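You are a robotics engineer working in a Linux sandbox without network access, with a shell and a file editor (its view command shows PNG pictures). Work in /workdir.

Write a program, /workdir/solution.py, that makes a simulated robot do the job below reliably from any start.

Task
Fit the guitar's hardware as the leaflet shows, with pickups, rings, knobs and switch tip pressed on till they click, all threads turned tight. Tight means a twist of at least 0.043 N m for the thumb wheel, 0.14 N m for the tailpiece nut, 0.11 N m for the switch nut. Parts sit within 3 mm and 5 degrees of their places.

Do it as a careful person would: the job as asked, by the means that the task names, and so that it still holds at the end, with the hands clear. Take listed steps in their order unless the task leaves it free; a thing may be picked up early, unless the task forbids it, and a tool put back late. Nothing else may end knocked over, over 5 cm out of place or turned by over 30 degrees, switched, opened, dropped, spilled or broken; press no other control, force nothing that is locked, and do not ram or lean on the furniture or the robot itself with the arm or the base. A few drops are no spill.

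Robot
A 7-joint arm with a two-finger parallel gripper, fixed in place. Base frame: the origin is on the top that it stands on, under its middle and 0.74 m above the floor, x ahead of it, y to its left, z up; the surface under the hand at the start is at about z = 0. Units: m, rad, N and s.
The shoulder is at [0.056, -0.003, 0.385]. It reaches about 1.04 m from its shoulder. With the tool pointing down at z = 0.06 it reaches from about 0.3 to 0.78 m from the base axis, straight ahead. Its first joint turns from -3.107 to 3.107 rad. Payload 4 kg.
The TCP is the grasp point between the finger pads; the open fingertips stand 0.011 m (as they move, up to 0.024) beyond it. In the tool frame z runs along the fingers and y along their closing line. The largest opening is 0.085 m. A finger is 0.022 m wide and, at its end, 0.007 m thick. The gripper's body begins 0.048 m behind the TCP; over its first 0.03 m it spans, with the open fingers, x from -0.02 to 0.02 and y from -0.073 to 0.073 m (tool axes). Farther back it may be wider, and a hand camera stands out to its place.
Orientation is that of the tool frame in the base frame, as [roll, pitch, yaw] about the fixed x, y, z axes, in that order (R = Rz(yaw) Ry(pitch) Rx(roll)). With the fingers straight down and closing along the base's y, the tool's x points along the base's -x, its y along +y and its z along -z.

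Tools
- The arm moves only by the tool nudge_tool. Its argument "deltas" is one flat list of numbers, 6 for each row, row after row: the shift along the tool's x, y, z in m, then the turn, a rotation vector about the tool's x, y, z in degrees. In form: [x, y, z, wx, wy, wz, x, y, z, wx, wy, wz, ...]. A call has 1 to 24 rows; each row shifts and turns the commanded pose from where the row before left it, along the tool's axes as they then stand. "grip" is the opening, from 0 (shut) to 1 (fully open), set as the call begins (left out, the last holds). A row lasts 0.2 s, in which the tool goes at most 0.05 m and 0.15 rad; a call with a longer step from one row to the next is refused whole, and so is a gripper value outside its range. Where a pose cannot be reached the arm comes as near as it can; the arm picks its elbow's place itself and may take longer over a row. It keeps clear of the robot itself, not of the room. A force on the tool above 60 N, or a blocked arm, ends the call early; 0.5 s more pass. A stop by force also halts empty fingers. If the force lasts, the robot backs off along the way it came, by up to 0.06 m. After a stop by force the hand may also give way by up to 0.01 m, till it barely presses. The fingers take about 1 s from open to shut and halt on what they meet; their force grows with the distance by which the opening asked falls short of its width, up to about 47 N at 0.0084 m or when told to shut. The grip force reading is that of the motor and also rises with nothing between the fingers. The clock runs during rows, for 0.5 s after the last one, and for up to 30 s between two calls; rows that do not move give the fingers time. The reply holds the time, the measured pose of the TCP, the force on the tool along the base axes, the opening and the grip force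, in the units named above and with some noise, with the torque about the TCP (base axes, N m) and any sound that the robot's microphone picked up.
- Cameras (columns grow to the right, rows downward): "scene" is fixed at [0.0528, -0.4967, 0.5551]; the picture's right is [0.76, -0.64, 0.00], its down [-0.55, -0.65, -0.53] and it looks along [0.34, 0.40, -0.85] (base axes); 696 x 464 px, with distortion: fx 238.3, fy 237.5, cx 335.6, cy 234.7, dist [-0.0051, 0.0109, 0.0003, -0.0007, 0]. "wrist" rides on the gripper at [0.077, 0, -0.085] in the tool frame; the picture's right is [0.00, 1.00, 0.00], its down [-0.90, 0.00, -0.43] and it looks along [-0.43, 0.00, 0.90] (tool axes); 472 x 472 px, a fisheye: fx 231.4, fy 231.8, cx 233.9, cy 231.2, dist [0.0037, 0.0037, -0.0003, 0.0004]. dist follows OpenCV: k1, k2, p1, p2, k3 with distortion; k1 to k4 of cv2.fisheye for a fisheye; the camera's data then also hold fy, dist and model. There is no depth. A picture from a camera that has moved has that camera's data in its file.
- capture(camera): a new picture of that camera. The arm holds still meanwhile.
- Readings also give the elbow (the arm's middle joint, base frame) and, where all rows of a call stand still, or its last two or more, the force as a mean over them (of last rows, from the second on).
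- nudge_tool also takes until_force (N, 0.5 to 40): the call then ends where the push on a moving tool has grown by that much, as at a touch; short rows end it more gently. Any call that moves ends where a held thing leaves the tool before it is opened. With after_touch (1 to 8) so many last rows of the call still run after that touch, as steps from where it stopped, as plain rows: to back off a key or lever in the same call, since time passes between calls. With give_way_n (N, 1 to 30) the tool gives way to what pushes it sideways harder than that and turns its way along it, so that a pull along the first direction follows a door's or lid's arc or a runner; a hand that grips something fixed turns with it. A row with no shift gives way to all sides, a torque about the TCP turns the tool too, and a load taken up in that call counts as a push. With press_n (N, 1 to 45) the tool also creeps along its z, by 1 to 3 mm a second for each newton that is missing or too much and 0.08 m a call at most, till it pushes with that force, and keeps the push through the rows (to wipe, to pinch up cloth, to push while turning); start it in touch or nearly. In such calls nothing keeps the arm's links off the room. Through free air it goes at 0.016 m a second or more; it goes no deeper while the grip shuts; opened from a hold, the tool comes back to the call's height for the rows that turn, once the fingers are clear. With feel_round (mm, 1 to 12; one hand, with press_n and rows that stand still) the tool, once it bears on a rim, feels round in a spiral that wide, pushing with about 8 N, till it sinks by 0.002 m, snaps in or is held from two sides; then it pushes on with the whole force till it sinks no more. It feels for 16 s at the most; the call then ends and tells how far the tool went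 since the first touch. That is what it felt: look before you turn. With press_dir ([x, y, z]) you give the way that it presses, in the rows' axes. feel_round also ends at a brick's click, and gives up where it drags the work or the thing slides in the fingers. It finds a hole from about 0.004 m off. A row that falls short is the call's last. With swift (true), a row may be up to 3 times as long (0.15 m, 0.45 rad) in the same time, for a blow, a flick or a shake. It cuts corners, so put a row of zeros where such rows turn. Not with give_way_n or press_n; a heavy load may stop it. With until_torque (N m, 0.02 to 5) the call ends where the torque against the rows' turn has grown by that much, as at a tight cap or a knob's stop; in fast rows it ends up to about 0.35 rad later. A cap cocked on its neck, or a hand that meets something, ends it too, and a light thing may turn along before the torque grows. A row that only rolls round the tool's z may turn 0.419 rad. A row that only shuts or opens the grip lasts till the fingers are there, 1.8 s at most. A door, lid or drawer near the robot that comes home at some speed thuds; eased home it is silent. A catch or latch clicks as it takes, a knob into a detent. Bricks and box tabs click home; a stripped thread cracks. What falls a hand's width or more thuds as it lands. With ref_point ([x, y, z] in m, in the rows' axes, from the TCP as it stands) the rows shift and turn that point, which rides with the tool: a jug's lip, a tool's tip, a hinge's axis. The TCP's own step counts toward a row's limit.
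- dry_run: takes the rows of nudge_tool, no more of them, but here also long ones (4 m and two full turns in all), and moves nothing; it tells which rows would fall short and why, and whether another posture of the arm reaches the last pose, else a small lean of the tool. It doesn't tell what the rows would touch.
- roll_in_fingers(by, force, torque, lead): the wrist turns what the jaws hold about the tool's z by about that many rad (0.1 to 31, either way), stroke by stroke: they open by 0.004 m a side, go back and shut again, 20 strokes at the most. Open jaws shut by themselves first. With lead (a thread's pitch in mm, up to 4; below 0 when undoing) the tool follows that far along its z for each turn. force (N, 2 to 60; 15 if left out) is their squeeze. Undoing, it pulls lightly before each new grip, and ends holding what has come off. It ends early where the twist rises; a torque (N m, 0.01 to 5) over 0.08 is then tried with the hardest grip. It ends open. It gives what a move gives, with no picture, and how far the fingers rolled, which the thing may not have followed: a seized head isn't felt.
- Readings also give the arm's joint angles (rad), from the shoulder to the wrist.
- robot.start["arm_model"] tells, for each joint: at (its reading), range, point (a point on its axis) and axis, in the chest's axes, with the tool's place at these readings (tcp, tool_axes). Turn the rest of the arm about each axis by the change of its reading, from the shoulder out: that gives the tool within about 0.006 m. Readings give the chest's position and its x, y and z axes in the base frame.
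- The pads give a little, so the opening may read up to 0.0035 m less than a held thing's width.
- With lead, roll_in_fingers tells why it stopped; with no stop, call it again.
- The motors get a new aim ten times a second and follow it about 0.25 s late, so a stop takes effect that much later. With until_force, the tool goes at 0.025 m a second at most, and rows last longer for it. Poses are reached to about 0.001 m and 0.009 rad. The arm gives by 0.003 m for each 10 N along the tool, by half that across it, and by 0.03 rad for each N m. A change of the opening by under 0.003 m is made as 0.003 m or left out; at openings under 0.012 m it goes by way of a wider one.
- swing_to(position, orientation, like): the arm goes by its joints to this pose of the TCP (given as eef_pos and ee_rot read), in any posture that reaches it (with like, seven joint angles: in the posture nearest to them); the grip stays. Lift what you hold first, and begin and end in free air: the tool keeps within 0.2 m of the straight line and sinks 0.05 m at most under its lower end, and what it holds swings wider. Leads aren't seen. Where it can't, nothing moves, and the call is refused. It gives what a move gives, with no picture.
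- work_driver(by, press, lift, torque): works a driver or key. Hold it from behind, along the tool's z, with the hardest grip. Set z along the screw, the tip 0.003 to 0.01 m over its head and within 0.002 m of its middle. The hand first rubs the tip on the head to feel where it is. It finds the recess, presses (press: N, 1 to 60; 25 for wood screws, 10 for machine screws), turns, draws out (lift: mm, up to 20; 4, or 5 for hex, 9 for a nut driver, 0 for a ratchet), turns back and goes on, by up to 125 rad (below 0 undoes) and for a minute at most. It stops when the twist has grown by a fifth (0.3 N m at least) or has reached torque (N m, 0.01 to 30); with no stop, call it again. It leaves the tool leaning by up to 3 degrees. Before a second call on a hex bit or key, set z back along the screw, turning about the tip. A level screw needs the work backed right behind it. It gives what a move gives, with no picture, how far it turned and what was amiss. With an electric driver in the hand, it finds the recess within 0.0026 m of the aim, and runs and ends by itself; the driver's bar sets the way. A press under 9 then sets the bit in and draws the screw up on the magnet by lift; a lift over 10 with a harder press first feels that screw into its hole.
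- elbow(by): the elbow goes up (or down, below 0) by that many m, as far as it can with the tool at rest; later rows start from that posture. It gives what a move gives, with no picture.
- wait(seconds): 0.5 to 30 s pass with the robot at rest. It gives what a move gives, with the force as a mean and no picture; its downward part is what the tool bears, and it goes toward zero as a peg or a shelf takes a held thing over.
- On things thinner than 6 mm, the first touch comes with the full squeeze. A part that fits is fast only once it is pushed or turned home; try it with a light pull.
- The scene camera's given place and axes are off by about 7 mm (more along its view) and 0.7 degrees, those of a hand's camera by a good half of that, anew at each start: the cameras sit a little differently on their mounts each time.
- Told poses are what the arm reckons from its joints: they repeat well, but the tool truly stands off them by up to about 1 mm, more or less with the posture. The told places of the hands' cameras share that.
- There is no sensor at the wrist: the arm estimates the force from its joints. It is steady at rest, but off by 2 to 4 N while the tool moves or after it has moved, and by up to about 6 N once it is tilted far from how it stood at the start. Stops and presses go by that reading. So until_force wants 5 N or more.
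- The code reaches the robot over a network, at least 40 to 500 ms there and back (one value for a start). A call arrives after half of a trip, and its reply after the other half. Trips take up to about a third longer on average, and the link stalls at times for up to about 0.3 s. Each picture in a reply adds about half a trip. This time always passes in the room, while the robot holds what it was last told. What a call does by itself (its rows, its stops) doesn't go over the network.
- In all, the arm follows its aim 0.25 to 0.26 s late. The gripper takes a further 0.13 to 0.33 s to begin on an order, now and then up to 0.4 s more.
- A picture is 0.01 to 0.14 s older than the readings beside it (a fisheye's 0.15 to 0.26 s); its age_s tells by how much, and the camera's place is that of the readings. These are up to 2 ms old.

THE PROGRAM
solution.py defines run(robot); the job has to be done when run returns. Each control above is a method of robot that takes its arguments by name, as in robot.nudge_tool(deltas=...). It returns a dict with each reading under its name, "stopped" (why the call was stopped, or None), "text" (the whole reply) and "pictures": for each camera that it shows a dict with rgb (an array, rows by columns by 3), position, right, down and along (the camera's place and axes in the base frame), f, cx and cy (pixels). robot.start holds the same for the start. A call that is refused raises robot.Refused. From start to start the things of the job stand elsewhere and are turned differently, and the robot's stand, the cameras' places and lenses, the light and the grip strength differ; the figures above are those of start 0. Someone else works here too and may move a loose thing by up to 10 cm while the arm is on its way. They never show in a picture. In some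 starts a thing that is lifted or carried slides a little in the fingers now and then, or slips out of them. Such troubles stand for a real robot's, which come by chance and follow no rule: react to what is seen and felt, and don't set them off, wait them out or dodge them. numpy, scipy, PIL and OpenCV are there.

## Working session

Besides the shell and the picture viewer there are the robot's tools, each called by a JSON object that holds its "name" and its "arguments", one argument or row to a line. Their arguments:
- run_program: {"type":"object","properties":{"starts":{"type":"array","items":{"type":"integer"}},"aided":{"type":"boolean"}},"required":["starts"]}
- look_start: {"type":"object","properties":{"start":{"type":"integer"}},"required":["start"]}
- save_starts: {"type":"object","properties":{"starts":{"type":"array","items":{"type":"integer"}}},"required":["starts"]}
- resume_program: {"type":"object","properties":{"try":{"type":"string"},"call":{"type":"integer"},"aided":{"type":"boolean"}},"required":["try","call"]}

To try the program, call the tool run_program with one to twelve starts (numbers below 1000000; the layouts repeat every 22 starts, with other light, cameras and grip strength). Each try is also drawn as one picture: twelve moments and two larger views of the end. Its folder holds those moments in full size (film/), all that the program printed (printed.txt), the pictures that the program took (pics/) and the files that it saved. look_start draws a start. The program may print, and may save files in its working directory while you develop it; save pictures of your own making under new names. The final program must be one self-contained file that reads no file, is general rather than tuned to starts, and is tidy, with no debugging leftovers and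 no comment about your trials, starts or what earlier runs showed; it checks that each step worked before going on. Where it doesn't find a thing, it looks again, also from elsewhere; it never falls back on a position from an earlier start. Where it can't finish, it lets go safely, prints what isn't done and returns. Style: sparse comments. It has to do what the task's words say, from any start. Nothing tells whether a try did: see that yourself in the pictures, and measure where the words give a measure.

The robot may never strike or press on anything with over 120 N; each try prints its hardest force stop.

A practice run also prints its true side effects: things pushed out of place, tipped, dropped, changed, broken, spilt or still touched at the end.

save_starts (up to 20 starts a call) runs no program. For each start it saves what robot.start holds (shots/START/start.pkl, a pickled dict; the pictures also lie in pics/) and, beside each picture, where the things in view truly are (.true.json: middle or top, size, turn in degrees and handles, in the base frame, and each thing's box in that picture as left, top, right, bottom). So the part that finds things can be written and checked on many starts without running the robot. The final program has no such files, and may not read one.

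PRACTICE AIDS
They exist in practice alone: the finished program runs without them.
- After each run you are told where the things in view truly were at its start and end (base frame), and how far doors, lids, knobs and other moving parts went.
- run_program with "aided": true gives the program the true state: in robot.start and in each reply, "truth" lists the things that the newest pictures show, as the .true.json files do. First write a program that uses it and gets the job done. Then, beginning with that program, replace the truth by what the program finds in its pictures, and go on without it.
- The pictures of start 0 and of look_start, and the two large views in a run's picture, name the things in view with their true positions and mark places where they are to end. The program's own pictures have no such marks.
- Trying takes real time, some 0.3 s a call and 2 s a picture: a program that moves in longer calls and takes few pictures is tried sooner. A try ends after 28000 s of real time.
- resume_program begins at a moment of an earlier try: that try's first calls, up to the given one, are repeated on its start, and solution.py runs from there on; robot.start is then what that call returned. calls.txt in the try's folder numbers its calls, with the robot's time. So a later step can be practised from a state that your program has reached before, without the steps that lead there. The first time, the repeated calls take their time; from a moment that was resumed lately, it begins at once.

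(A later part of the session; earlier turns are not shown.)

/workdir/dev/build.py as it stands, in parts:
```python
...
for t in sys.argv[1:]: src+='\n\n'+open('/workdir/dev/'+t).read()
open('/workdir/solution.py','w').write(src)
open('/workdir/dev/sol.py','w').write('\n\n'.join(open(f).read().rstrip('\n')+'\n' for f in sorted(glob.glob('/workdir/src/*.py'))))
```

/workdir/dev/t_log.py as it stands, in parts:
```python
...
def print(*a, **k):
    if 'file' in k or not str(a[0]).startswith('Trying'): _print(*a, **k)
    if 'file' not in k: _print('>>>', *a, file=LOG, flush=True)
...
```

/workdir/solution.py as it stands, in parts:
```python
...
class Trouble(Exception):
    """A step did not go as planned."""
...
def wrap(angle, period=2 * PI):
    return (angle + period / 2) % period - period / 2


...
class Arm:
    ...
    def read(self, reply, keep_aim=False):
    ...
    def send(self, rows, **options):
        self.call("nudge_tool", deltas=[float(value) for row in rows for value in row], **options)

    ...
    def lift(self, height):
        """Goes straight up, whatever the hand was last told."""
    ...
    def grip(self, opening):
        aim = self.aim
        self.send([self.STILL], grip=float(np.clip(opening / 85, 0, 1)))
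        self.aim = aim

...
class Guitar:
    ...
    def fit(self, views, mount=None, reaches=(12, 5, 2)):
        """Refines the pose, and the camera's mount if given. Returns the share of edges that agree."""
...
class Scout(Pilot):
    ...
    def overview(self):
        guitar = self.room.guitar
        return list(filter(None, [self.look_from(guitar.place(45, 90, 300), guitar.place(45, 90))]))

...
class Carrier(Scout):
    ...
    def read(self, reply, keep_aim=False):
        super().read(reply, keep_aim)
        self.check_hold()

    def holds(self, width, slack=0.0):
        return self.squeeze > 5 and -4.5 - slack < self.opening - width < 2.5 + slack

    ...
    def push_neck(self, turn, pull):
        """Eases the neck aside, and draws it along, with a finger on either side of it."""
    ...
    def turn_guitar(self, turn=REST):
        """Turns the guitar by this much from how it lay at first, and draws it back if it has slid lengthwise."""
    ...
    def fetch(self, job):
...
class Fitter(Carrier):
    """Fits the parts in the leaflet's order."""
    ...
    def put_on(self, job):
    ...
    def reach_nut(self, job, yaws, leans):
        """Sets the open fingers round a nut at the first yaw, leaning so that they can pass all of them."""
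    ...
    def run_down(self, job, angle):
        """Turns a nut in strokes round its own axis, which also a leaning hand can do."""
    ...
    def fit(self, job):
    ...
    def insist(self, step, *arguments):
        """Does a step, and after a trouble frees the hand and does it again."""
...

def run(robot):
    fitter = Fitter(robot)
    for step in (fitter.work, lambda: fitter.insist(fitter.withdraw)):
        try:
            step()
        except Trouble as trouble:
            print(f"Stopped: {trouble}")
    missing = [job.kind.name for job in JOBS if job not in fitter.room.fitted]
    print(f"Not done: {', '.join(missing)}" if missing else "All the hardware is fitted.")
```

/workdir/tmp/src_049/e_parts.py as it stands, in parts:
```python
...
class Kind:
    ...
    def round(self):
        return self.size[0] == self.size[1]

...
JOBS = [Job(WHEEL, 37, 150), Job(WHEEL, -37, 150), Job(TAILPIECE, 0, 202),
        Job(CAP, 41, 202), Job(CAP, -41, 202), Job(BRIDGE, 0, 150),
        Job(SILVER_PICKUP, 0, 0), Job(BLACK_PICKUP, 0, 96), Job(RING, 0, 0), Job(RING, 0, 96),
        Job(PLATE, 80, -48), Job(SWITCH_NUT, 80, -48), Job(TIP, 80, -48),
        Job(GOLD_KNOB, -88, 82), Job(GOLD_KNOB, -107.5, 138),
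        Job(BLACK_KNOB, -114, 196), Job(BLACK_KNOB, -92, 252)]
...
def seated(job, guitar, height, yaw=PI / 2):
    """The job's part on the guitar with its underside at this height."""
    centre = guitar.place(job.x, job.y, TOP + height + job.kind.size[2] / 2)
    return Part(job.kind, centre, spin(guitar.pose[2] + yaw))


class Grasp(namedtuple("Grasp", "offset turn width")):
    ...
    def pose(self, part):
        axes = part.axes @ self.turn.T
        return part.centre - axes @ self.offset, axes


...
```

```bash
cd /workdir && cat src/b_arm.py src/h_pilot.py src/i_scout.py
```

```text
class Chain:
    """The arm's kinematics."""

    def __init__(self, start):
        model, chest = start["arm_model"], np.array(start["chest axes"]).T
        origin = np.array(start["chest position"])
        self.at, self.limits = np.array(model["at"]), np.array(model["range"])
        self.points = (np.array(model["point"]) @ chest.T + origin) * 1000
        self.axes = np.array(model["axis"]) @ chest.T
        self.axes /= np.linalg.norm(self.axes, axis=1, keepdims=True)
        self.tcp = (chest @ np.array(model["tcp"]) + origin) * 1000
        self.tool = rotation(rotvec(chest @ np.array(model["tool_axes"]).T))
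        self.shoulder = at_height(self.points[0], self.points[1][2])
        self.hand = np.linalg.norm(self.tcp - self.points[5])

    def forward(self, joints):
        turn, shift, points, axes = np.eye(3), np.zeros(3), [], []
        for point, axis, angle in zip(self.points, self.axes, joints - self.at):
            points.append(turn @ point + shift)
            axes.append(turn @ axis)
            step = rotation(axes[-1] * angle)
            turn, shift = step @ turn, step @ (shift - points[-1]) + points[-1]
        return turn @ self.tcp + shift, turn @ self.tool, np.array(points), np.array(axes)

    def polar(self, tcp, axes):
        """The wrist's radius and bearing about the first joint, and the hand's angles."""
        wrist = tcp - self.hand * axes[:, 2] - self.shoulder
        yaw, lean = attitude(axes)
        return vec(math.hypot(*wrist[:2]), bearing(wrist), tcp[2], wrap(yaw - bearing(wrist) - PI), lean)

    def from_polar(self, radius, azimuth, z, roll, lean):
        axes = pointing(roll + azimuth + PI, lean)
        return at_height(self.shoulder + radius * heading(azimuth) + self.hand * axes[:, 2], z), axes

    def span(self, tcp, axes):
        return np.linalg.norm(tcp - self.hand * axes[:, 2] - self.shoulder)

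    def posture(self, tcp, axes):
        """Joint angles with the elbow up, or None if the pose is not well within reach."""
        if not 250 < self.span(tcp, axes) < 710:
            return None
        _, azimuth, _, roll, _ = self.polar(tcp, axes)
        joints = vec(azimuth, 0.3, 0, 1.9, 0, 0.95, roll)
        for _ in range(30):
            place, turn, points, hinges = self.forward(joints)
            error = np.r_[tcp - place, 300 * rotvec(axes @ turn.T)]
            if np.linalg.norm(error) < 0.5:
                room = np.minimum(joints - self.limits[:, 0], self.limits[:, 1] - joints)
                fine = (room > [0.3, 0.1, 0, 0.01, 1.5, 0.1, 0.15]).all() and joints[5] > 0.2
                return joints if fine and abs(roll) < 2.9 else None
            jacobian = np.r_[np.cross(hinges, place - points).T, 300 * hinges.T]
            jacobian[:, 2] = 0
            step = jacobian.T @ np.linalg.solve(jacobian @ jacobian.T + 10 * np.eye(6), error)
            joints = joints + step * min(1, 0.5 / np.abs(step).max())
        return None


class Arm:
    """Moves the tool to poses in the base frame and keeps its latest readings."""

    STILL = [0.0] * 6

    def __init__(self, robot):
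        self.robot, self.chain = robot, Chain(robot.start)
        self.mount, self.gains, self.clicked = np.zeros(6), np.ones(3), False
        self.read(robot.start)

    def read(self, reply, keep_aim=False):
        self.text, self.stopped = reply.get("text", ""), reply.get("stopped")
        self.tcp = np.array(reply["eef_pos"]) * 1000
        self.axes = Rotation.from_euler("xyz", reply["ee_rot"]).as_matrix()
        self.opening, self.force = reply["opening"] * 1000, np.array(reply["contact_force"])
        self.joints, self.squeeze = np.array(reply["joint angles"]), reply["finger_force"]
        self.clicked |= any(sound in self.text for sound in ("snap", "click"))
        if not keep_aim:
            self.aim = self.tcp, self.axes

    def call(self, name, keep_aim=False, **arguments):
        try:
            self.read(getattr(self.robot, name)(**arguments), keep_aim)
        except self.robot.Refused as refusal:
            raise Refusal(f"{name} was refused: {refusal}") from None

    def send(self, rows, **options):
        self.call("nudge_tool", deltas=[float(value) for row in rows for value in row], **options)

    def is_at(self, tcp, axes, reach=4.0, turn=0.04):
        return np.linalg.norm(self.tcp - tcp) < reach and angle_between(self.axes, axes) < turn

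    def rows(self, goal, goal_axes, step):
        (tcp, axes), rows = self.aim, []
        turn = rotvec(axes.T @ goal_axes)
        count = math.ceil(max(1, np.linalg.norm(goal - tcp) / step, np.linalg.norm(turn) / 0.145))
        for _ in range(min(count, 22)):
            rows.append([*(axes.T @ (goal - self.aim[0]) / count / 1000), *np.degrees(turn / count)])
            tcp, axes = tcp + (goal - self.aim[0]) / count, axes @ rotation(turn / count)
        return rows, (tcp, axes), count <= 22

    def move(self, tcp, axes=None, step=45, rest=0, slack=4.0, **options):
        """A straight move. Returns False if it ended at a touch that was asked for."""
        axes, last = self.aim[1] if axes is None else axes, False
        while not last:
            rows, end, last = self.rows(tcp, axes, step)
            self.send(rows + [self.STILL] * rest, **options)
            if self.stopped and "until_force" in options:
                return False
            if self.stopped or not self.is_at(*end, slack, slack / 100):
                raise Trouble(f"the hand fell short ({self.stopped})")
            self.aim = end
        return True

    def swing(self, tcp, axes, joints):
        orientation = Rotation.from_matrix(axes).as_euler("xyz")
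        self.call("swing_to", position=(tcp / 1000).tolist(), orientation=orientation.tolist(),
                  like=joints.tolist())
        if self.stopped or not self.is_at(tcp, axes):
            raise Trouble(f"the swing fell short ({self.stopped})")
        self.aim = tcp, axes

    def settle(self, tcp, axes):
        """Goes to a pose and takes out what the joints' friction leaves."""
        self.move(tcp, axes, step=20, rest=2)
        for _ in range(4):
            if self.force[2] > 7 or (apart(self.tcp, tcp) < 0.5 and self.is_at(tcp, axes, 0.9, 0.01)):
                break
            self.aim = self.tcp, self.axes
            self.move(tcp, axes, rest=2)
        self.aim = self.tcp, self.axes

    def lower(self, z, step=2.0):
        """Goes straight down to this height, or until the hand meets something."""
        return self.move(at_height(self.aim[0], z), step=step, slack=6, until_force=6)

    def lift(self, height):
        """Goes straight up, whatever the hand was last told."""
        goal = self.tcp[2] + height
        for _ in range(3):
            self.aim = self.tcp, self.axes
            self.send(self.rows(at_height(self.tcp, goal), self.axes, 8)[0])
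            if not self.stopped:
                break

    def push(self, force, **options):
        self.send([self.STILL] * 4, press_n=force, press_dir=(-self.axes[2]).tolist(), **options)

    def grip(self, opening):
        aim = self.aim
        self.send([self.STILL], grip=float(np.clip(opening / 85, 0, 1)))
        self.aim = aim

    def look(self):
        self.call("wait", keep_aim=True, seconds=0.5)
        picture = self.robot.capture(camera="wrist")["pictures"]["wrist"]
        return View(picture, self.opening, self.mount, self.gains)
CARRY = 125.0


def both_ways(*values):
    return [0.0] + [sign * value for value in values for sign in (1, -1)]


class Pilot(Arm):
    """Chooses poses and ways that keep the hand clear of the room."""

    def __init__(self, robot):
        super().__init__(robot)
        self.room, self.load, self.shunned = Room(self.chain.shoulder), None, []

    def inward(self, point):
        return bearing(self.chain.shoulder - point)

    def effort(self, tcp, axes):
        """How awkward a pose is, with the way up from it."""
        _, azimuth, _, roll, lean = self.chain.polar(tcp, axes)
        near, far = sorted(self.chain.span(at_height(tcp, z), axes) for z in (tcp[2], max(tcp[2], CARRY)))
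        if near < 252 or far > 705 or abs(roll) > 2.85 or azimuth > 2:
            return math.inf
        failures = sum(apart(tcp, place) < 15 and angle_between(axes, turn) < 0.2 for place, turn in self.shunned)
        cramped = max(0, 262 - near, far - 690) / 20 + 5 * max(0, azimuth - 1.35)
        return 5 * abs(lean) + 0.15 * roll ** 2 + cramped + 1.5 * failures

    def easiest(self, poses, opening, solids, least=1.5):
        """The cost of the easiest pose that is in reach and clear, and that pose or None."""
        best = math.inf, None
        for effort, pose in sorted(((self.effort(*pose), pose) for pose in poses), key=first):
            if effort >= best[0]:
                break
            room = clearance(solids, *pose, opening)
            cost = effort + (max(0, 10 - room) / 5) ** 2
            if room >= least and cost < best[0] and all(
                    self.chain.posture(at_height(pose[0], z), pose[1]) is not None
                    for z in {pose[0][2], max(pose[0][2], CARRY)}):
                best = cost, pose
        return best

    def route(self, tcp, axes, opening):
        """Poses with their postures that lead from over the hand to over a goal."""
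        solids = self.room.solids()
        for detour, height, split in product((False, True), (CARRY, 160, 230, 310), (1, 3)):
            ends = [(at_height(place, max(place[2], height)), turn) for place, turn in (self.aim, (tcp, axes))]
            stops, poses = [self.chain.polar(*end) for end in ends], ends[:1]
            if detour:
                stops[1:1] = [vec(330, *stop[1:4], 0) for stop in stops]
            for start, end in zip(stops, stops[1:]):
                legs = split * (1 + int(np.abs(end - start)[[1, 3]].max() / 1.7))
                poses += [self.chain.from_polar(*state) for state in np.linspace(start, end, legs + 1)[1:]]
            poses[-1] = ends[1]
            postures = [self.chain.posture(*pose) for pose in poses]
            if poses[0][0][2] < self.aim[0][2] + 10 or postures[0] is None:
                postures[0] = self.joints
            if any(posture is None for posture in postures):
                continue
            way = [joints for a, b in zip(postures, postures[1:]) for joints in np.linspace(a, b, 4 + 20 // split)]
            if all(clearance(solids, *self.chain.forward(joints)[:2], opening, self.load) > 5 for joints in way[1:]):
                return poses, postures
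        raise Refusal("there is no clear way")

    def travel(self, tcp, axes, opening=None):
        """Goes up, sets the opening, goes across and gently down. A pose that it does not get to is shunned."""
        opening = self.opening if opening is None else opening
        self.shunned.append((tcp, axes))
        poses, postures = self.route(tcp, axes, opening)
        if poses[0][0][2] > self.aim[0][2] + 2:
            self.move(poses[0][0], step=20)
        if abs(opening - self.opening) > 1.5:
            self.grip(opening)
        for pose, posture in zip(poses[1:], postures[1:]):
            self.swing(*pose, posture)
        if tcp[2] < self.aim[0][2] - 1 and not self.move(tcp, step=10, until_force=12):
            raise Trouble("something is in the hand's way")
        self.shunned.pop()

    def look_from(self, eye, target, yaws=None):
        """A view of the target with the camera at the eye, or None if there is none to be had."""
        poses = []
        for yaw, lean in product(yaws or self.inward(eye) + vec(*both_ways(0.5, 1, 1.5, 2, 2.5)),
                                 both_ways(0.12, 0.25, 0.4, 0.55)):
            axes = pointing(yaw, lean)
            x, y, z = axes.T @ (target - eye)
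            if -0.25 < math.atan2(-x, z) < 0.33 and abs(y) < 0.9 * z:
                poses.append((eye - axes @ CAMERA, axes))
        _, pose = self.easiest([pose for pose in poses if pose[0][2] > 58], 85, self.room.solids(), 9)
        if pose is None:
            return None
        try:
            self.travel(*pose, 85)
        except Refusal:
            return None
        return self.look()

    def look_round(self, target, count, distances, slopes):
        """Views of the target from several sides."""
        solids, views = self.room.screens(), []
        eyes = [(i + j, target + distance * (math.sin(slope) * heading(side) + math.cos(slope) * UP))
                for (i, distance), (j, slope) in product(enumerate(distances), enumerate(slopes))
                for side in self.inward(target) + PI / 2 + np.arange(12) * PI / 6]
        eyes = [(rank + 100 * hidden(solids, eye, target[None])[0], eye) for rank, eye in eyes]

        def cost(option):
            rank, eye = option
            turns = [bearing(eye - target) - bearing(view.place - target) for view in views]
            return rank + 4 * sum(max(0, math.cos(turn) + 0.5) for turn in turns)

        while eyes and len(views) < count:
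            eyes.sort(key=cost)
            views += filter(None, [self.look_from(eyes.pop(0)[1], target)])
        return views
# The part of the table round the guitar that is searched, in the table's frame.
AREA = (-400, 300), (-600, 560)


class Scout(Pilot):
    """Finds the guitar and the parts."""

    astray = None  # a part that is not where it was thought to be
    fallen = ()  # the kinds of which one may lie anywhere and any way up

    def find_guitar(self):
        views = []
        for azimuths in ((-0.7, 0, 0.7), (1.2, 0.35, -0.35, -1.2)):
            for azimuth in azimuths:
                self.travel(at_height(self.chain.shoulder + 250 * heading(azimuth), 380), pointing(azimuth + PI), 85)
                views.append(self.look())
            gains = white_balance(views)
            self.gains = self.gains * gains
            for view in views:
                view.rgb *= gains
            pose = spot_guitar(views)
            if pose is not None:
                return pose, views
        raise Trouble("the guitar was not found")

    def calibrate(self):
        """Finds the guitar, and from its cavities how the camera sits on the hand."""
        pose, views = self.find_guitar()
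        room = self.room
        guitar = room.guitar = Guitar(pose)
        room.frame = pose
        room.walls = [prism(room.place(0, AREA[1][0] - 530), pose[2], (3000, 1000), 2000)]
        room.stand_ups = [prism(room.place(172 + 500, 0), pose[2], (1000, 3000), 2000, run=STAND_UP[0] / STAND_UP[2])]
        close = []
        for turn, x, y in ((PI, 80, 48), (PI / 2, 40, 25), (0.5, -15, 60), (-PI / 2, 40, 95)):
            for z in (300, 205):
                close += filter(None, [self.look_from(guitar.place(x, y, z), guitar.place(x, y),
                                                      [pose[2] + turn + extra for extra in both_ways(0.3, 0.6)])])
        if len(close) < 4 or guitar.fit(close, self.mount, (16, 8, 4, 2)) < 0.5:
            raise Trouble("the guitar's cavities were not seen well")
        for view in views:
            view.remount(self.mount)
        guitar.trace_edge(close + views)
        room.frame = guitar.pose

    def register(self):
        """Measures the guitar's pose anew."""
        guitar = self.room.guitar
        for least in (0.65, 0.5):
            views = list(filter(None, (self.look_from(guitar.place(x, y, 290), guitar.place(x, y))
                                       for x, y in ((50, 10), (0, 110), (50, 210)))))
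            if guitar.fit(views, reaches=(25, 12, 5, 2)) > least:
                return
            guitar.pose = self.find_guitar()[0]
        raise Trouble("the guitar's edges were not seen well")

    def overview(self):
        guitar = self.room.guitar
        return list(filter(None, [self.look_from(guitar.place(45, 90, 300), guitar.place(45, 90))]))

    def check_guitar(self, job):
        """Makes sure where the job's place is. Returns whether it was thought to be there."""
        guitar = self.room.guitar
        pose, place = guitar.pose, guitar.place(job.x, job.y)
        seen = guitar.fit(self.overview(), reaches=(5, 2)) > 0.5
        if seen and apart(guitar.place(job.x, job.y), place) < 1.3 and guitar.pose[2] < pose[2] + 0.0022:
            guitar.pose = pose
        else:
            self.register()
        return apart(guitar.place(job.x, job.y), place) < 2.5

    def sees(self, job, close=False):
        """Whether the job's part is seen on its place."""
        seat = seated(job, self.room.guitar, job.kind.home)
        views = self.look_round(seat.centre, 2, (215, 270), (0.33, 0.55)) if close else self.overview()
        return align(seat, views, self.room.screens(), (0.7, 0.7, 0, 0, 0, 0.005), 6).score > (0.27 if close else 0.31)

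    def survey(self, shift=0.0, missing=None):
        """Looks over the whole area, and under the neck, and notes what lies there."""
        room, place, rows = self.room, self.room.place, np.arange(-520 + shift, 520, 165)
        shots = [((x - shift / 2, y, 310), (x, y, 0))
                 for x, way in ((125, -1), (-85, 1), (-280, -1)) for y in rows[::way]]
        shots += [((x, y + shift / 2, 170), (0, y, 0))
                  for x, y in ((-150, -400), (-150, -200), (130, -200), (130, -400))]
        views = list(filter(None, (self.look_from(place(*eye), place(*target)) for eye, target in shots)))
        if not views:
            raise Trouble("the table could not be looked over")
        stand_ups = find_stand_ups(views, room.frame)
        if len(stand_ups) == 2:
            room.stand_ups = stand_ups
        if room.rail is None:
            rails = best_first(find_parts(views, room, [RAIL], AREA))
            room.rail = next((rail for rail in rails if rail.score > 0.25), None)
        kinds = dict.fromkeys(BLACK_PICKUP if kind is SILVER_PICKUP else kind for kind in room.wanted())
        room.doubts = []
        self.note(replace(part, tumbled=part.kind is missing) for part in find_parts(views, room, kinds, AREA))
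        if missing:
            self.note(find_stray(views, room, missing, AREA, True), spare=[missing] * 2)

    def search(self):
        """Looks round the place where a part went astray."""
        room, lost = self.room, self.astray
        if lost.tumbled:
            self.fallen += (lost.kind,)
        target = at_height(lost.centre, room.supports(lost.centre)[-1] + 15)
        views = self.look_round(target, 4, (270, 330, 400), (0.3, 0.5, 0.15))
        box = [(middle - 140, middle + 140) for middle in unplaced(room.frame, target)[:2]]
        found = list(find_stray(views, room, lost.kind, box, lost.tumbled))
        if lost.bottom < 1 and lost not in room.doubts:
            found.append(recognise(lost, views, room))
        self.note(replace(part, tumbled=lost.tumbled or apart(part.centre, target) < 15) for part in found)
        self.astray = None

    def note(self, found, spare=()):
        """Keeps the parts that are sure, and likely ones for the kinds that are still wanted or spare."""
        room = self.room
        found = [part for part in found if part.score > 0.17 and not room.is_lookalike(part)
                 and not any(part.kind is doubt.kind and clash(part, doubt) for doubt in room.doubts)]
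        wanted, parts, room.loose = [*room.wanted(), *spare], best_first(found + room.loose), []
        for part in parts:
            if part.kind in wanted and distinct([part], room.loose):
                wanted.remove(part.kind)
                room.loose.append(part)
        sure = [part for part in parts if part.kind in room.wanted() and part.score > 0.4 and part.bottom < 30]
        room.loose += distinct(sure, room.loose)

    def inspect(self, guess):
        """Measures a part from close by. Returns it, or None if it is not there."""
        room = self.room
        views = self.look_round(guess.centre, 3 + guess.tumbled, (175, 215, 270), (0.33, 0.55, 0.8))
        part = measure(guess, views, room)
        room.loose.remove(guess)
        if part and part.kind is guess.kind and not room.is_lookalike(part):
            part.score = 1.0
            room.loose = distinct([part] + room.loose)
            self.note([])
            return part
        room.doubts.append(guess)
        self.note(filter(None, [part]))
        self.astray = guess
        return None
```

```bash
cd /workdir && ls runs | sed 's/_start.*//' | uniq -c | tail -16; ls runs/042*; sed -n 630,658p runs/049_start119/calls.txt; python - <<'E'
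import glob
d=sorted(glob.glob('/workdir/runs/042*'))[0]
s=open(d+'/solution.py').read()
i=s.rfind('def run(robot)')
j=s.find('All the hardware is fitted')
print(s[j:][:200]); print('....'); print(s[-3500:])
E
```

```text
      1 034
      1 035
      1 036
      1 037
      1 038
      1 039
      1 040
      4 041
      8 042
     10 043
     10 044
      9 045
     10 046
     10 047
     10 048
     10 049
runs/042_start1:
calls.txt
film
film.png
log.txt
pics
printed.txt
solution.py
trace.txt

runs/042_start15:
calls.txt
film
film.png
log.txt
pics
printed.txt
solution.py
trace.txt

runs/042_start16:
calls.txt
film
film.png
log.txt
pics
printed.txt
solution.py
trace.txt

runs/042_start2:
calls.txt
film
film.png
log.txt
pics
printed.txt
solution.py
trace.txt

runs/042_start3:
calls.txt
film
film.png
log.txt
pics
printed.txt
solution.py
trace.txt

runs/042_start4:
calls.txt
film
film.png
log.txt
pics
printed.txt
solution.py
trace.txt

runs/042_start6:
calls.txt
film
film.png
log.txt
pics
printed.txt
solution.py
trace.txt

runs/042_start9:
calls.txt
film
film.png
log.txt
pics
printed.txt
solution.py
trace.txt
630 1392.6 s nudge_tool
631 1394.0 s nudge_tool
632 1396.3 s swing_to
633 1397.4 s nudge_tool
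634 1399.4 s nudge_tool
635 1400.6 s nudge_tool
636 1405.0 s nudge_tool
637 1409.3 s nudge_tool
638 1413.7 s nudge_tool
639 1418.1 s nudge_tool
640 1423.3 s nudge_tool
641 1428.0 s nudge_tool
642 1432.4 s nudge_tool
643 1437.1 s nudge_tool
644 1441.5 s nudge_tool
645 1445.7 s nudge_tool
646 1450.1 s nudge_tool
647 1454.3 s nudge_tool
648 1458.8 s nudge_tool
649 1463.0 s nudge_tool
650 1466.8 s nudge_tool
651 1468.9 s nudge_tool
652 1470.5 s nudge_tool
653 1472.3 s nudge_tool
654 1475.5 s swing_to
655 1476.6 s wait
656 1476.7 s capture
657 1478.2 s swing_to
658 1479.3 s wait
All the hardware is fitted.")


import pickle, io, time, traceback
np.set_printoptions(suppress=True, linewidth=200, precision=1)
NAMES={'guitar bridge':BRIDGE,'guitar tailpiece':TAILPIECE,'switch pla
....
earch ' + s.desc(p), t, n)
    def inspect(s, guess):
        p = super().inspect(guess); s.say('inspect', s.desc(guess), '->', p and s.desc(p), p and s.err(p)); return p
    def pick(s, part, take):
        s.say('pick', np.degrees(attitude(take.pose[1])), 'w %.0f %.0f' % (take.grasp.width, take.opening), take.shift if take.shift.any() else ''); super().pick(part, take)
    def put_down(s, job=None):
        super().put_down(job); s.say('put down', s.desc(s.room.loose[-1]), np.degrees(attitude(s.axes)))
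    def put_on(s, job):
        super().put_on(job); s.say('put on', np.degrees(attitude(s.axes)))
    def touch(s, job, height):
        h = super().touch(job, height); s.say('touch', h and round(h, 1), 'home', job.kind.home, np.degrees(attitude(s.axes)), 'clicked' if s.clicked else ''); return h
    def call(s, name, *a, **k):
        super().call(name, *a, **k)
        if name == 'roll_in_fingers': s.say('roll', 'twist' in s.text)
    def fit(s, job):
        i = JOBS.index(job)
        if i > LAST: raise Done
        if not os.path.exists('state%02d.pkl' % i): s.dump('state%02d.pkl' % i); s.say('JOB', i, job.kind.name)
        super().fit(job)
    def work(s):
        if not STATE:
            s.insist(s.calibrate); s.insist(s.survey)
        for i, job in enumerate(JOBS):
            if job not in s.room.fitted and (ONLY is None or i in ONLY):
                s.insist(s.fit, job); s.insist(s.turn_guitar, 0)
import os, resource
def run(robot):
    f = Dev(Spy(robot))
    try:
        for step in (f.work, lambda: f.insist(f.withdraw)):
            try: step()
            except Trouble as e: print('Stopped:', e)
            except Done: pass
    except Exception: print(traceback.format_exc()[-1500:])
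    f.dump('state99.pkl')
    print('Not done:', [j.kind.name for j in JOBS if j not in f.room.fitted], 'cpu %.0f' % time.process_time(), 'MB', resource.getrusage(0).ru_maxrss // 1000)




def run(robot):
    f = Dev(Spy(robot)); done = []
    def rel(): return ((f.room.guitar.pose - f.room.frame) * [1, 1, 57.3]).round(1).tolist()
    def check(p, axes):
        if not f.is_at(p, axes, 4) or np.linalg.norm(f.force) > 25 or 'limit' in f.text: raise Trouble('odd')
    def poke(x, y, h):
        g = f.room.guitar; p = g.place(x, y, TOP + h + 23.8); axes = pointing(f.inward(p))
        f.grip(0); f.travel(p + 12 * UP, axes); f.settle(p + 6 * UP, axes)
        if f.lower(p[2] - 3) and f.force[2] < 3: raise Trouble('gone')
        check(p, axes); f.lift(8); check(p + 8 * UP, axes); f.grip(20); f.move(p - 10 * UP, step=5); f.grip(0)
        f.send([[0, 0, 0, 0, 0, 8]] * 4 + [[0, 0, 0, 0, 0, -8]] * 4)
        if f.opening < 2 or f.stopped: raise Trouble('lost')
        f.grip(20); f.lift(25)
    def register():
        g = f.room.guitar; f.grip(85)
        if g.fit(list(filter(None, [f.look_from(g.place(45, 90, 300), g.place(45, 90))])), reaches=(25, 12, 5, 2)) < .5: raise Trouble('unseen')
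    f.register = register
    try:
        f.calibrate()
        for goal in (None, None, -3, -.7, -6, -.5, -2, -1, -4, -.4, 3.1, .5, 2, .4, 3.3, .6):
            where = 'turn'
            if goal is not None:
                lack = wrap(f.room.frame[2] + np.radians(goal) - f.room.guitar.pose[2]); f.push_neck(lack + math.copysign(0.012, lack))
            done.append(rel()); where = 'poke'
            poke(41, 202, 19.5); poke(37, 150, 22)
    except Trouble as e: print('EVENT', where, str(e)[:30], done[-1:], len(done))
    print(done, file=LOG, flush=True)
```

```bash
cd /workdir && for d in runs/042*; do echo == $d; cut -c1-150 $d/printed.txt | head -24; done | head -120; cat shots/1/pics/000_scene.true.json | head -c 900
```

```text
== runs/042_start1
EVENT poke lost [[-2.4, -6.3, 3.2]] 11
== runs/042_start15
EVENT poke lost [[1.4, -2.2, 3.3]] 11
== runs/042_start16
EVENT poke lost [[-13.0, -7.1, 3.2]] 11
== runs/042_start2
EVENT poke gone [[-19.4, -1.8, -3.7]] 9
== runs/042_start3
EVENT poke odd [[-1.6, -5.4, 3.1]] 11
== runs/042_start4
EVENT poke lost [[0.8, -4.5, 3.3]] 11
== runs/042_start6
EVENT turn unseen [[-8.5, -4.6, -0.4]] 10
== runs/042_start9
EVENT turn unseen [[-6.2, -6.5, 3.0]] 11
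{"time_s": 0.0, "things": [{"name": "guitar bridge", "centre": [0.505, -0.174, 0.006], "size": [0.014, 0.088, 0.012], "yaw": -14.0, "tilt": 0, "foot_top_z": [0.0, 0.012], "box": [484, 316, 501, 354]}, {"name": "guitar tailpiece", "centre": [0.472, -0.357, 0.006], "size": [0.018, 0.102, 0.012], "yaw": -1.0, "tilt": 0, "foot_top_z": [0.0, 0.012], "box": [472, 391, 485, 453]}, {"name": "switch plate", "centre": [0.168, -0.235, 0.018], "size": [0.036, 0.036, 0.004], "yaw": 90.0, "tilt": 0, "foot_top_z": [0.016, 0.02], "box": [335, 311, 350, 327]}, {"name": "guitar pickup", "centre": [0.164, 0.43, 0.013], "size": [0.038, 0.07, 0.026], "yaw": -82.0, "tilt": 0, "foot_top_z": [0.0, 0.026], "box": [378, 136, 399, 150]}, {"name": "pickup ring", "centre": [0.403, -0.17, 0.004], "size": [0.047, 0.09, 0.008], "yaw": -2.0, "tilt": 0, "foot_top_z": [0.0, 0.008], "box": [434, 300, 459, 343]}, {"name": "
```

```bash
cd /workdir && cat dev/build.py && grep -n "JOBS" -A8 src/e_parts.py | head -30 && cat > dev/t_yaw.py <<'E'


import random, traceback
def run(robot):
    f = Fitter(robot); out = []
    rng = random.Random(int(robot.start["joint angles"][0] * 1e4) + int(robot.start["pictures"]["wrist"]["rgb"].sum()))
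    def rel(): return (f.room.guitar.pose - f.room.frame) * [1, 1, 57.3]
    def strokes(job, signs):
        width, stroke, rows = job.kind.size[0], 2.1, 15
        f.reach_nut(job, (stroke / 2, 0, -stroke / 2), (0, 0.18, 0.27, 0.36))
        centre = seated(job, f.room.guitar, job.kind.home).centre
        point = (f.axes.T @ (centre - f.tcp) / 1000).tolist()
        turn = np.degrees(-f.axes[2] * stroke / rows)
        for i, sign in enumerate(signs):
            f.send([f.STILL] + [[0, 0, 0, *(sign * turn)]] * rows, grip=(width - 9) / 85, ref_point=point)
            if f.stopped or not f.holds(width): raise Trouble(f"stroke {i} job {JOBS.index(job)} {str(f.stopped)[:25]}")
            f.grip(width + 9)
        f.lift(30)
    full = f.register
    def quick():
        g = f.room.guitar; pose = g.pose
        if g.fit(f.overview(), reaches=(25, 12, 5, 2)) < .6: g.pose = pose; full()
    try:
        f.insist(f.calibrate); f.insist(f.survey); f.register = quick
        f.turn_guitar(-0.02)
        for job in JOBS[:2]:
            def put():
                f.fetch(job); f.put_on(job); f.run_down(job, 14)
            f.insist(put); f.placed = None; f.room.fitted.append(job)
        goals = [rng.uniform(-2, -.3) for _ in range(14)] + [rng.uniform(-.05, .55) for _ in range(9)]
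        for goal in goals:
            before = rel(); where = 'turn'
            try:
                lack = wrap(f.room.frame[2] + np.radians(goal) - f.room.guitar.pose[2])
                f.push_neck(lack + math.copysign(0.010, lack), 0)
                if abs(rel()[1] - before[1]) > 12: raise Trouble('slid')
                before = rel(); where = 'strokes'; out.append(round(float(before[2]), 2))
                for job in JOBS[:2]: strokes(job, (1, -1, 1, -1))
            except Trouble as e:
                f.insist(f.free_hand); f.insist(full)
                print('EVENT', where, e, before.round(2), '->', rel().round(1))
                f.register = full; f.insist(f.turn_guitar, -0.02); f.register = quick
    except Exception: print(traceback.format_exc()[-300:])
    print('yaw0 %.2f' % np.degrees(f.room.frame[2]), rel().round(1), *out)
E
python dev/build.py t_yaw.py && tail -5 solution.py && python -c "import ast;ast.parse(open('/workdir/solution.py').read())"
```

```text
import sys,glob
src='\n\n'.join(open(f).read().rstrip('\n')+'\n' for f in sorted(glob.glob('/workdir/src/*.py')))
for t in sys.argv[1:]: src+='\n\n'+open('/workdir/dev/'+t).read()
open('/workdir/solution.py','w').write(src)
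open('/workdir/dev/sol.py','w').write('\n\n'.join(open(f).read().rstrip('\n')+'\n' for f in sorted(glob.glob('/workdir/src/*.py'))))
55:JOBS = [Job(WHEEL, 37, 150), Job(WHEEL, -37, 150), Job(TAILPIECE, 0, 202),
56-        Job(CAP, 41, 202), Job(CAP, -41, 202), Job(BRIDGE, 0, 150),
57-        Job(SILVER_PICKUP, 0, 0), Job(BLACK_PICKUP, 0, 96), Job(RING, 0, 0), Job(RING, 0, 96),
58-        Job(PLATE, 80, -48), Job(SWITCH_NUT, 80, -48), Job(TIP, 80, -48),
59-        Job(GOLD_KNOB, -88, 82), Job(GOLD_KNOB, -107.5, 138),
60-        Job(BLACK_KNOB, -114, 196), Job(BLACK_KNOB, -92, 252)]
61-
62-
63-def prism(place, yaw, size, top, corner=0.0, bottom=-50.0, run=0.0):
                f.insist(f.free_hand); f.insist(full)
                print('EVENT', where, e, before.round(2), '->', rel().round(1))
                f.register = full; f.insist(f.turn_guitar, -0.02); f.register = quick
    except Exception: print(traceback.format_exc()[-300:])
    print('yaw0 %.2f' % np.degrees(f.room.frame[2]), rel().round(1), *out)
```

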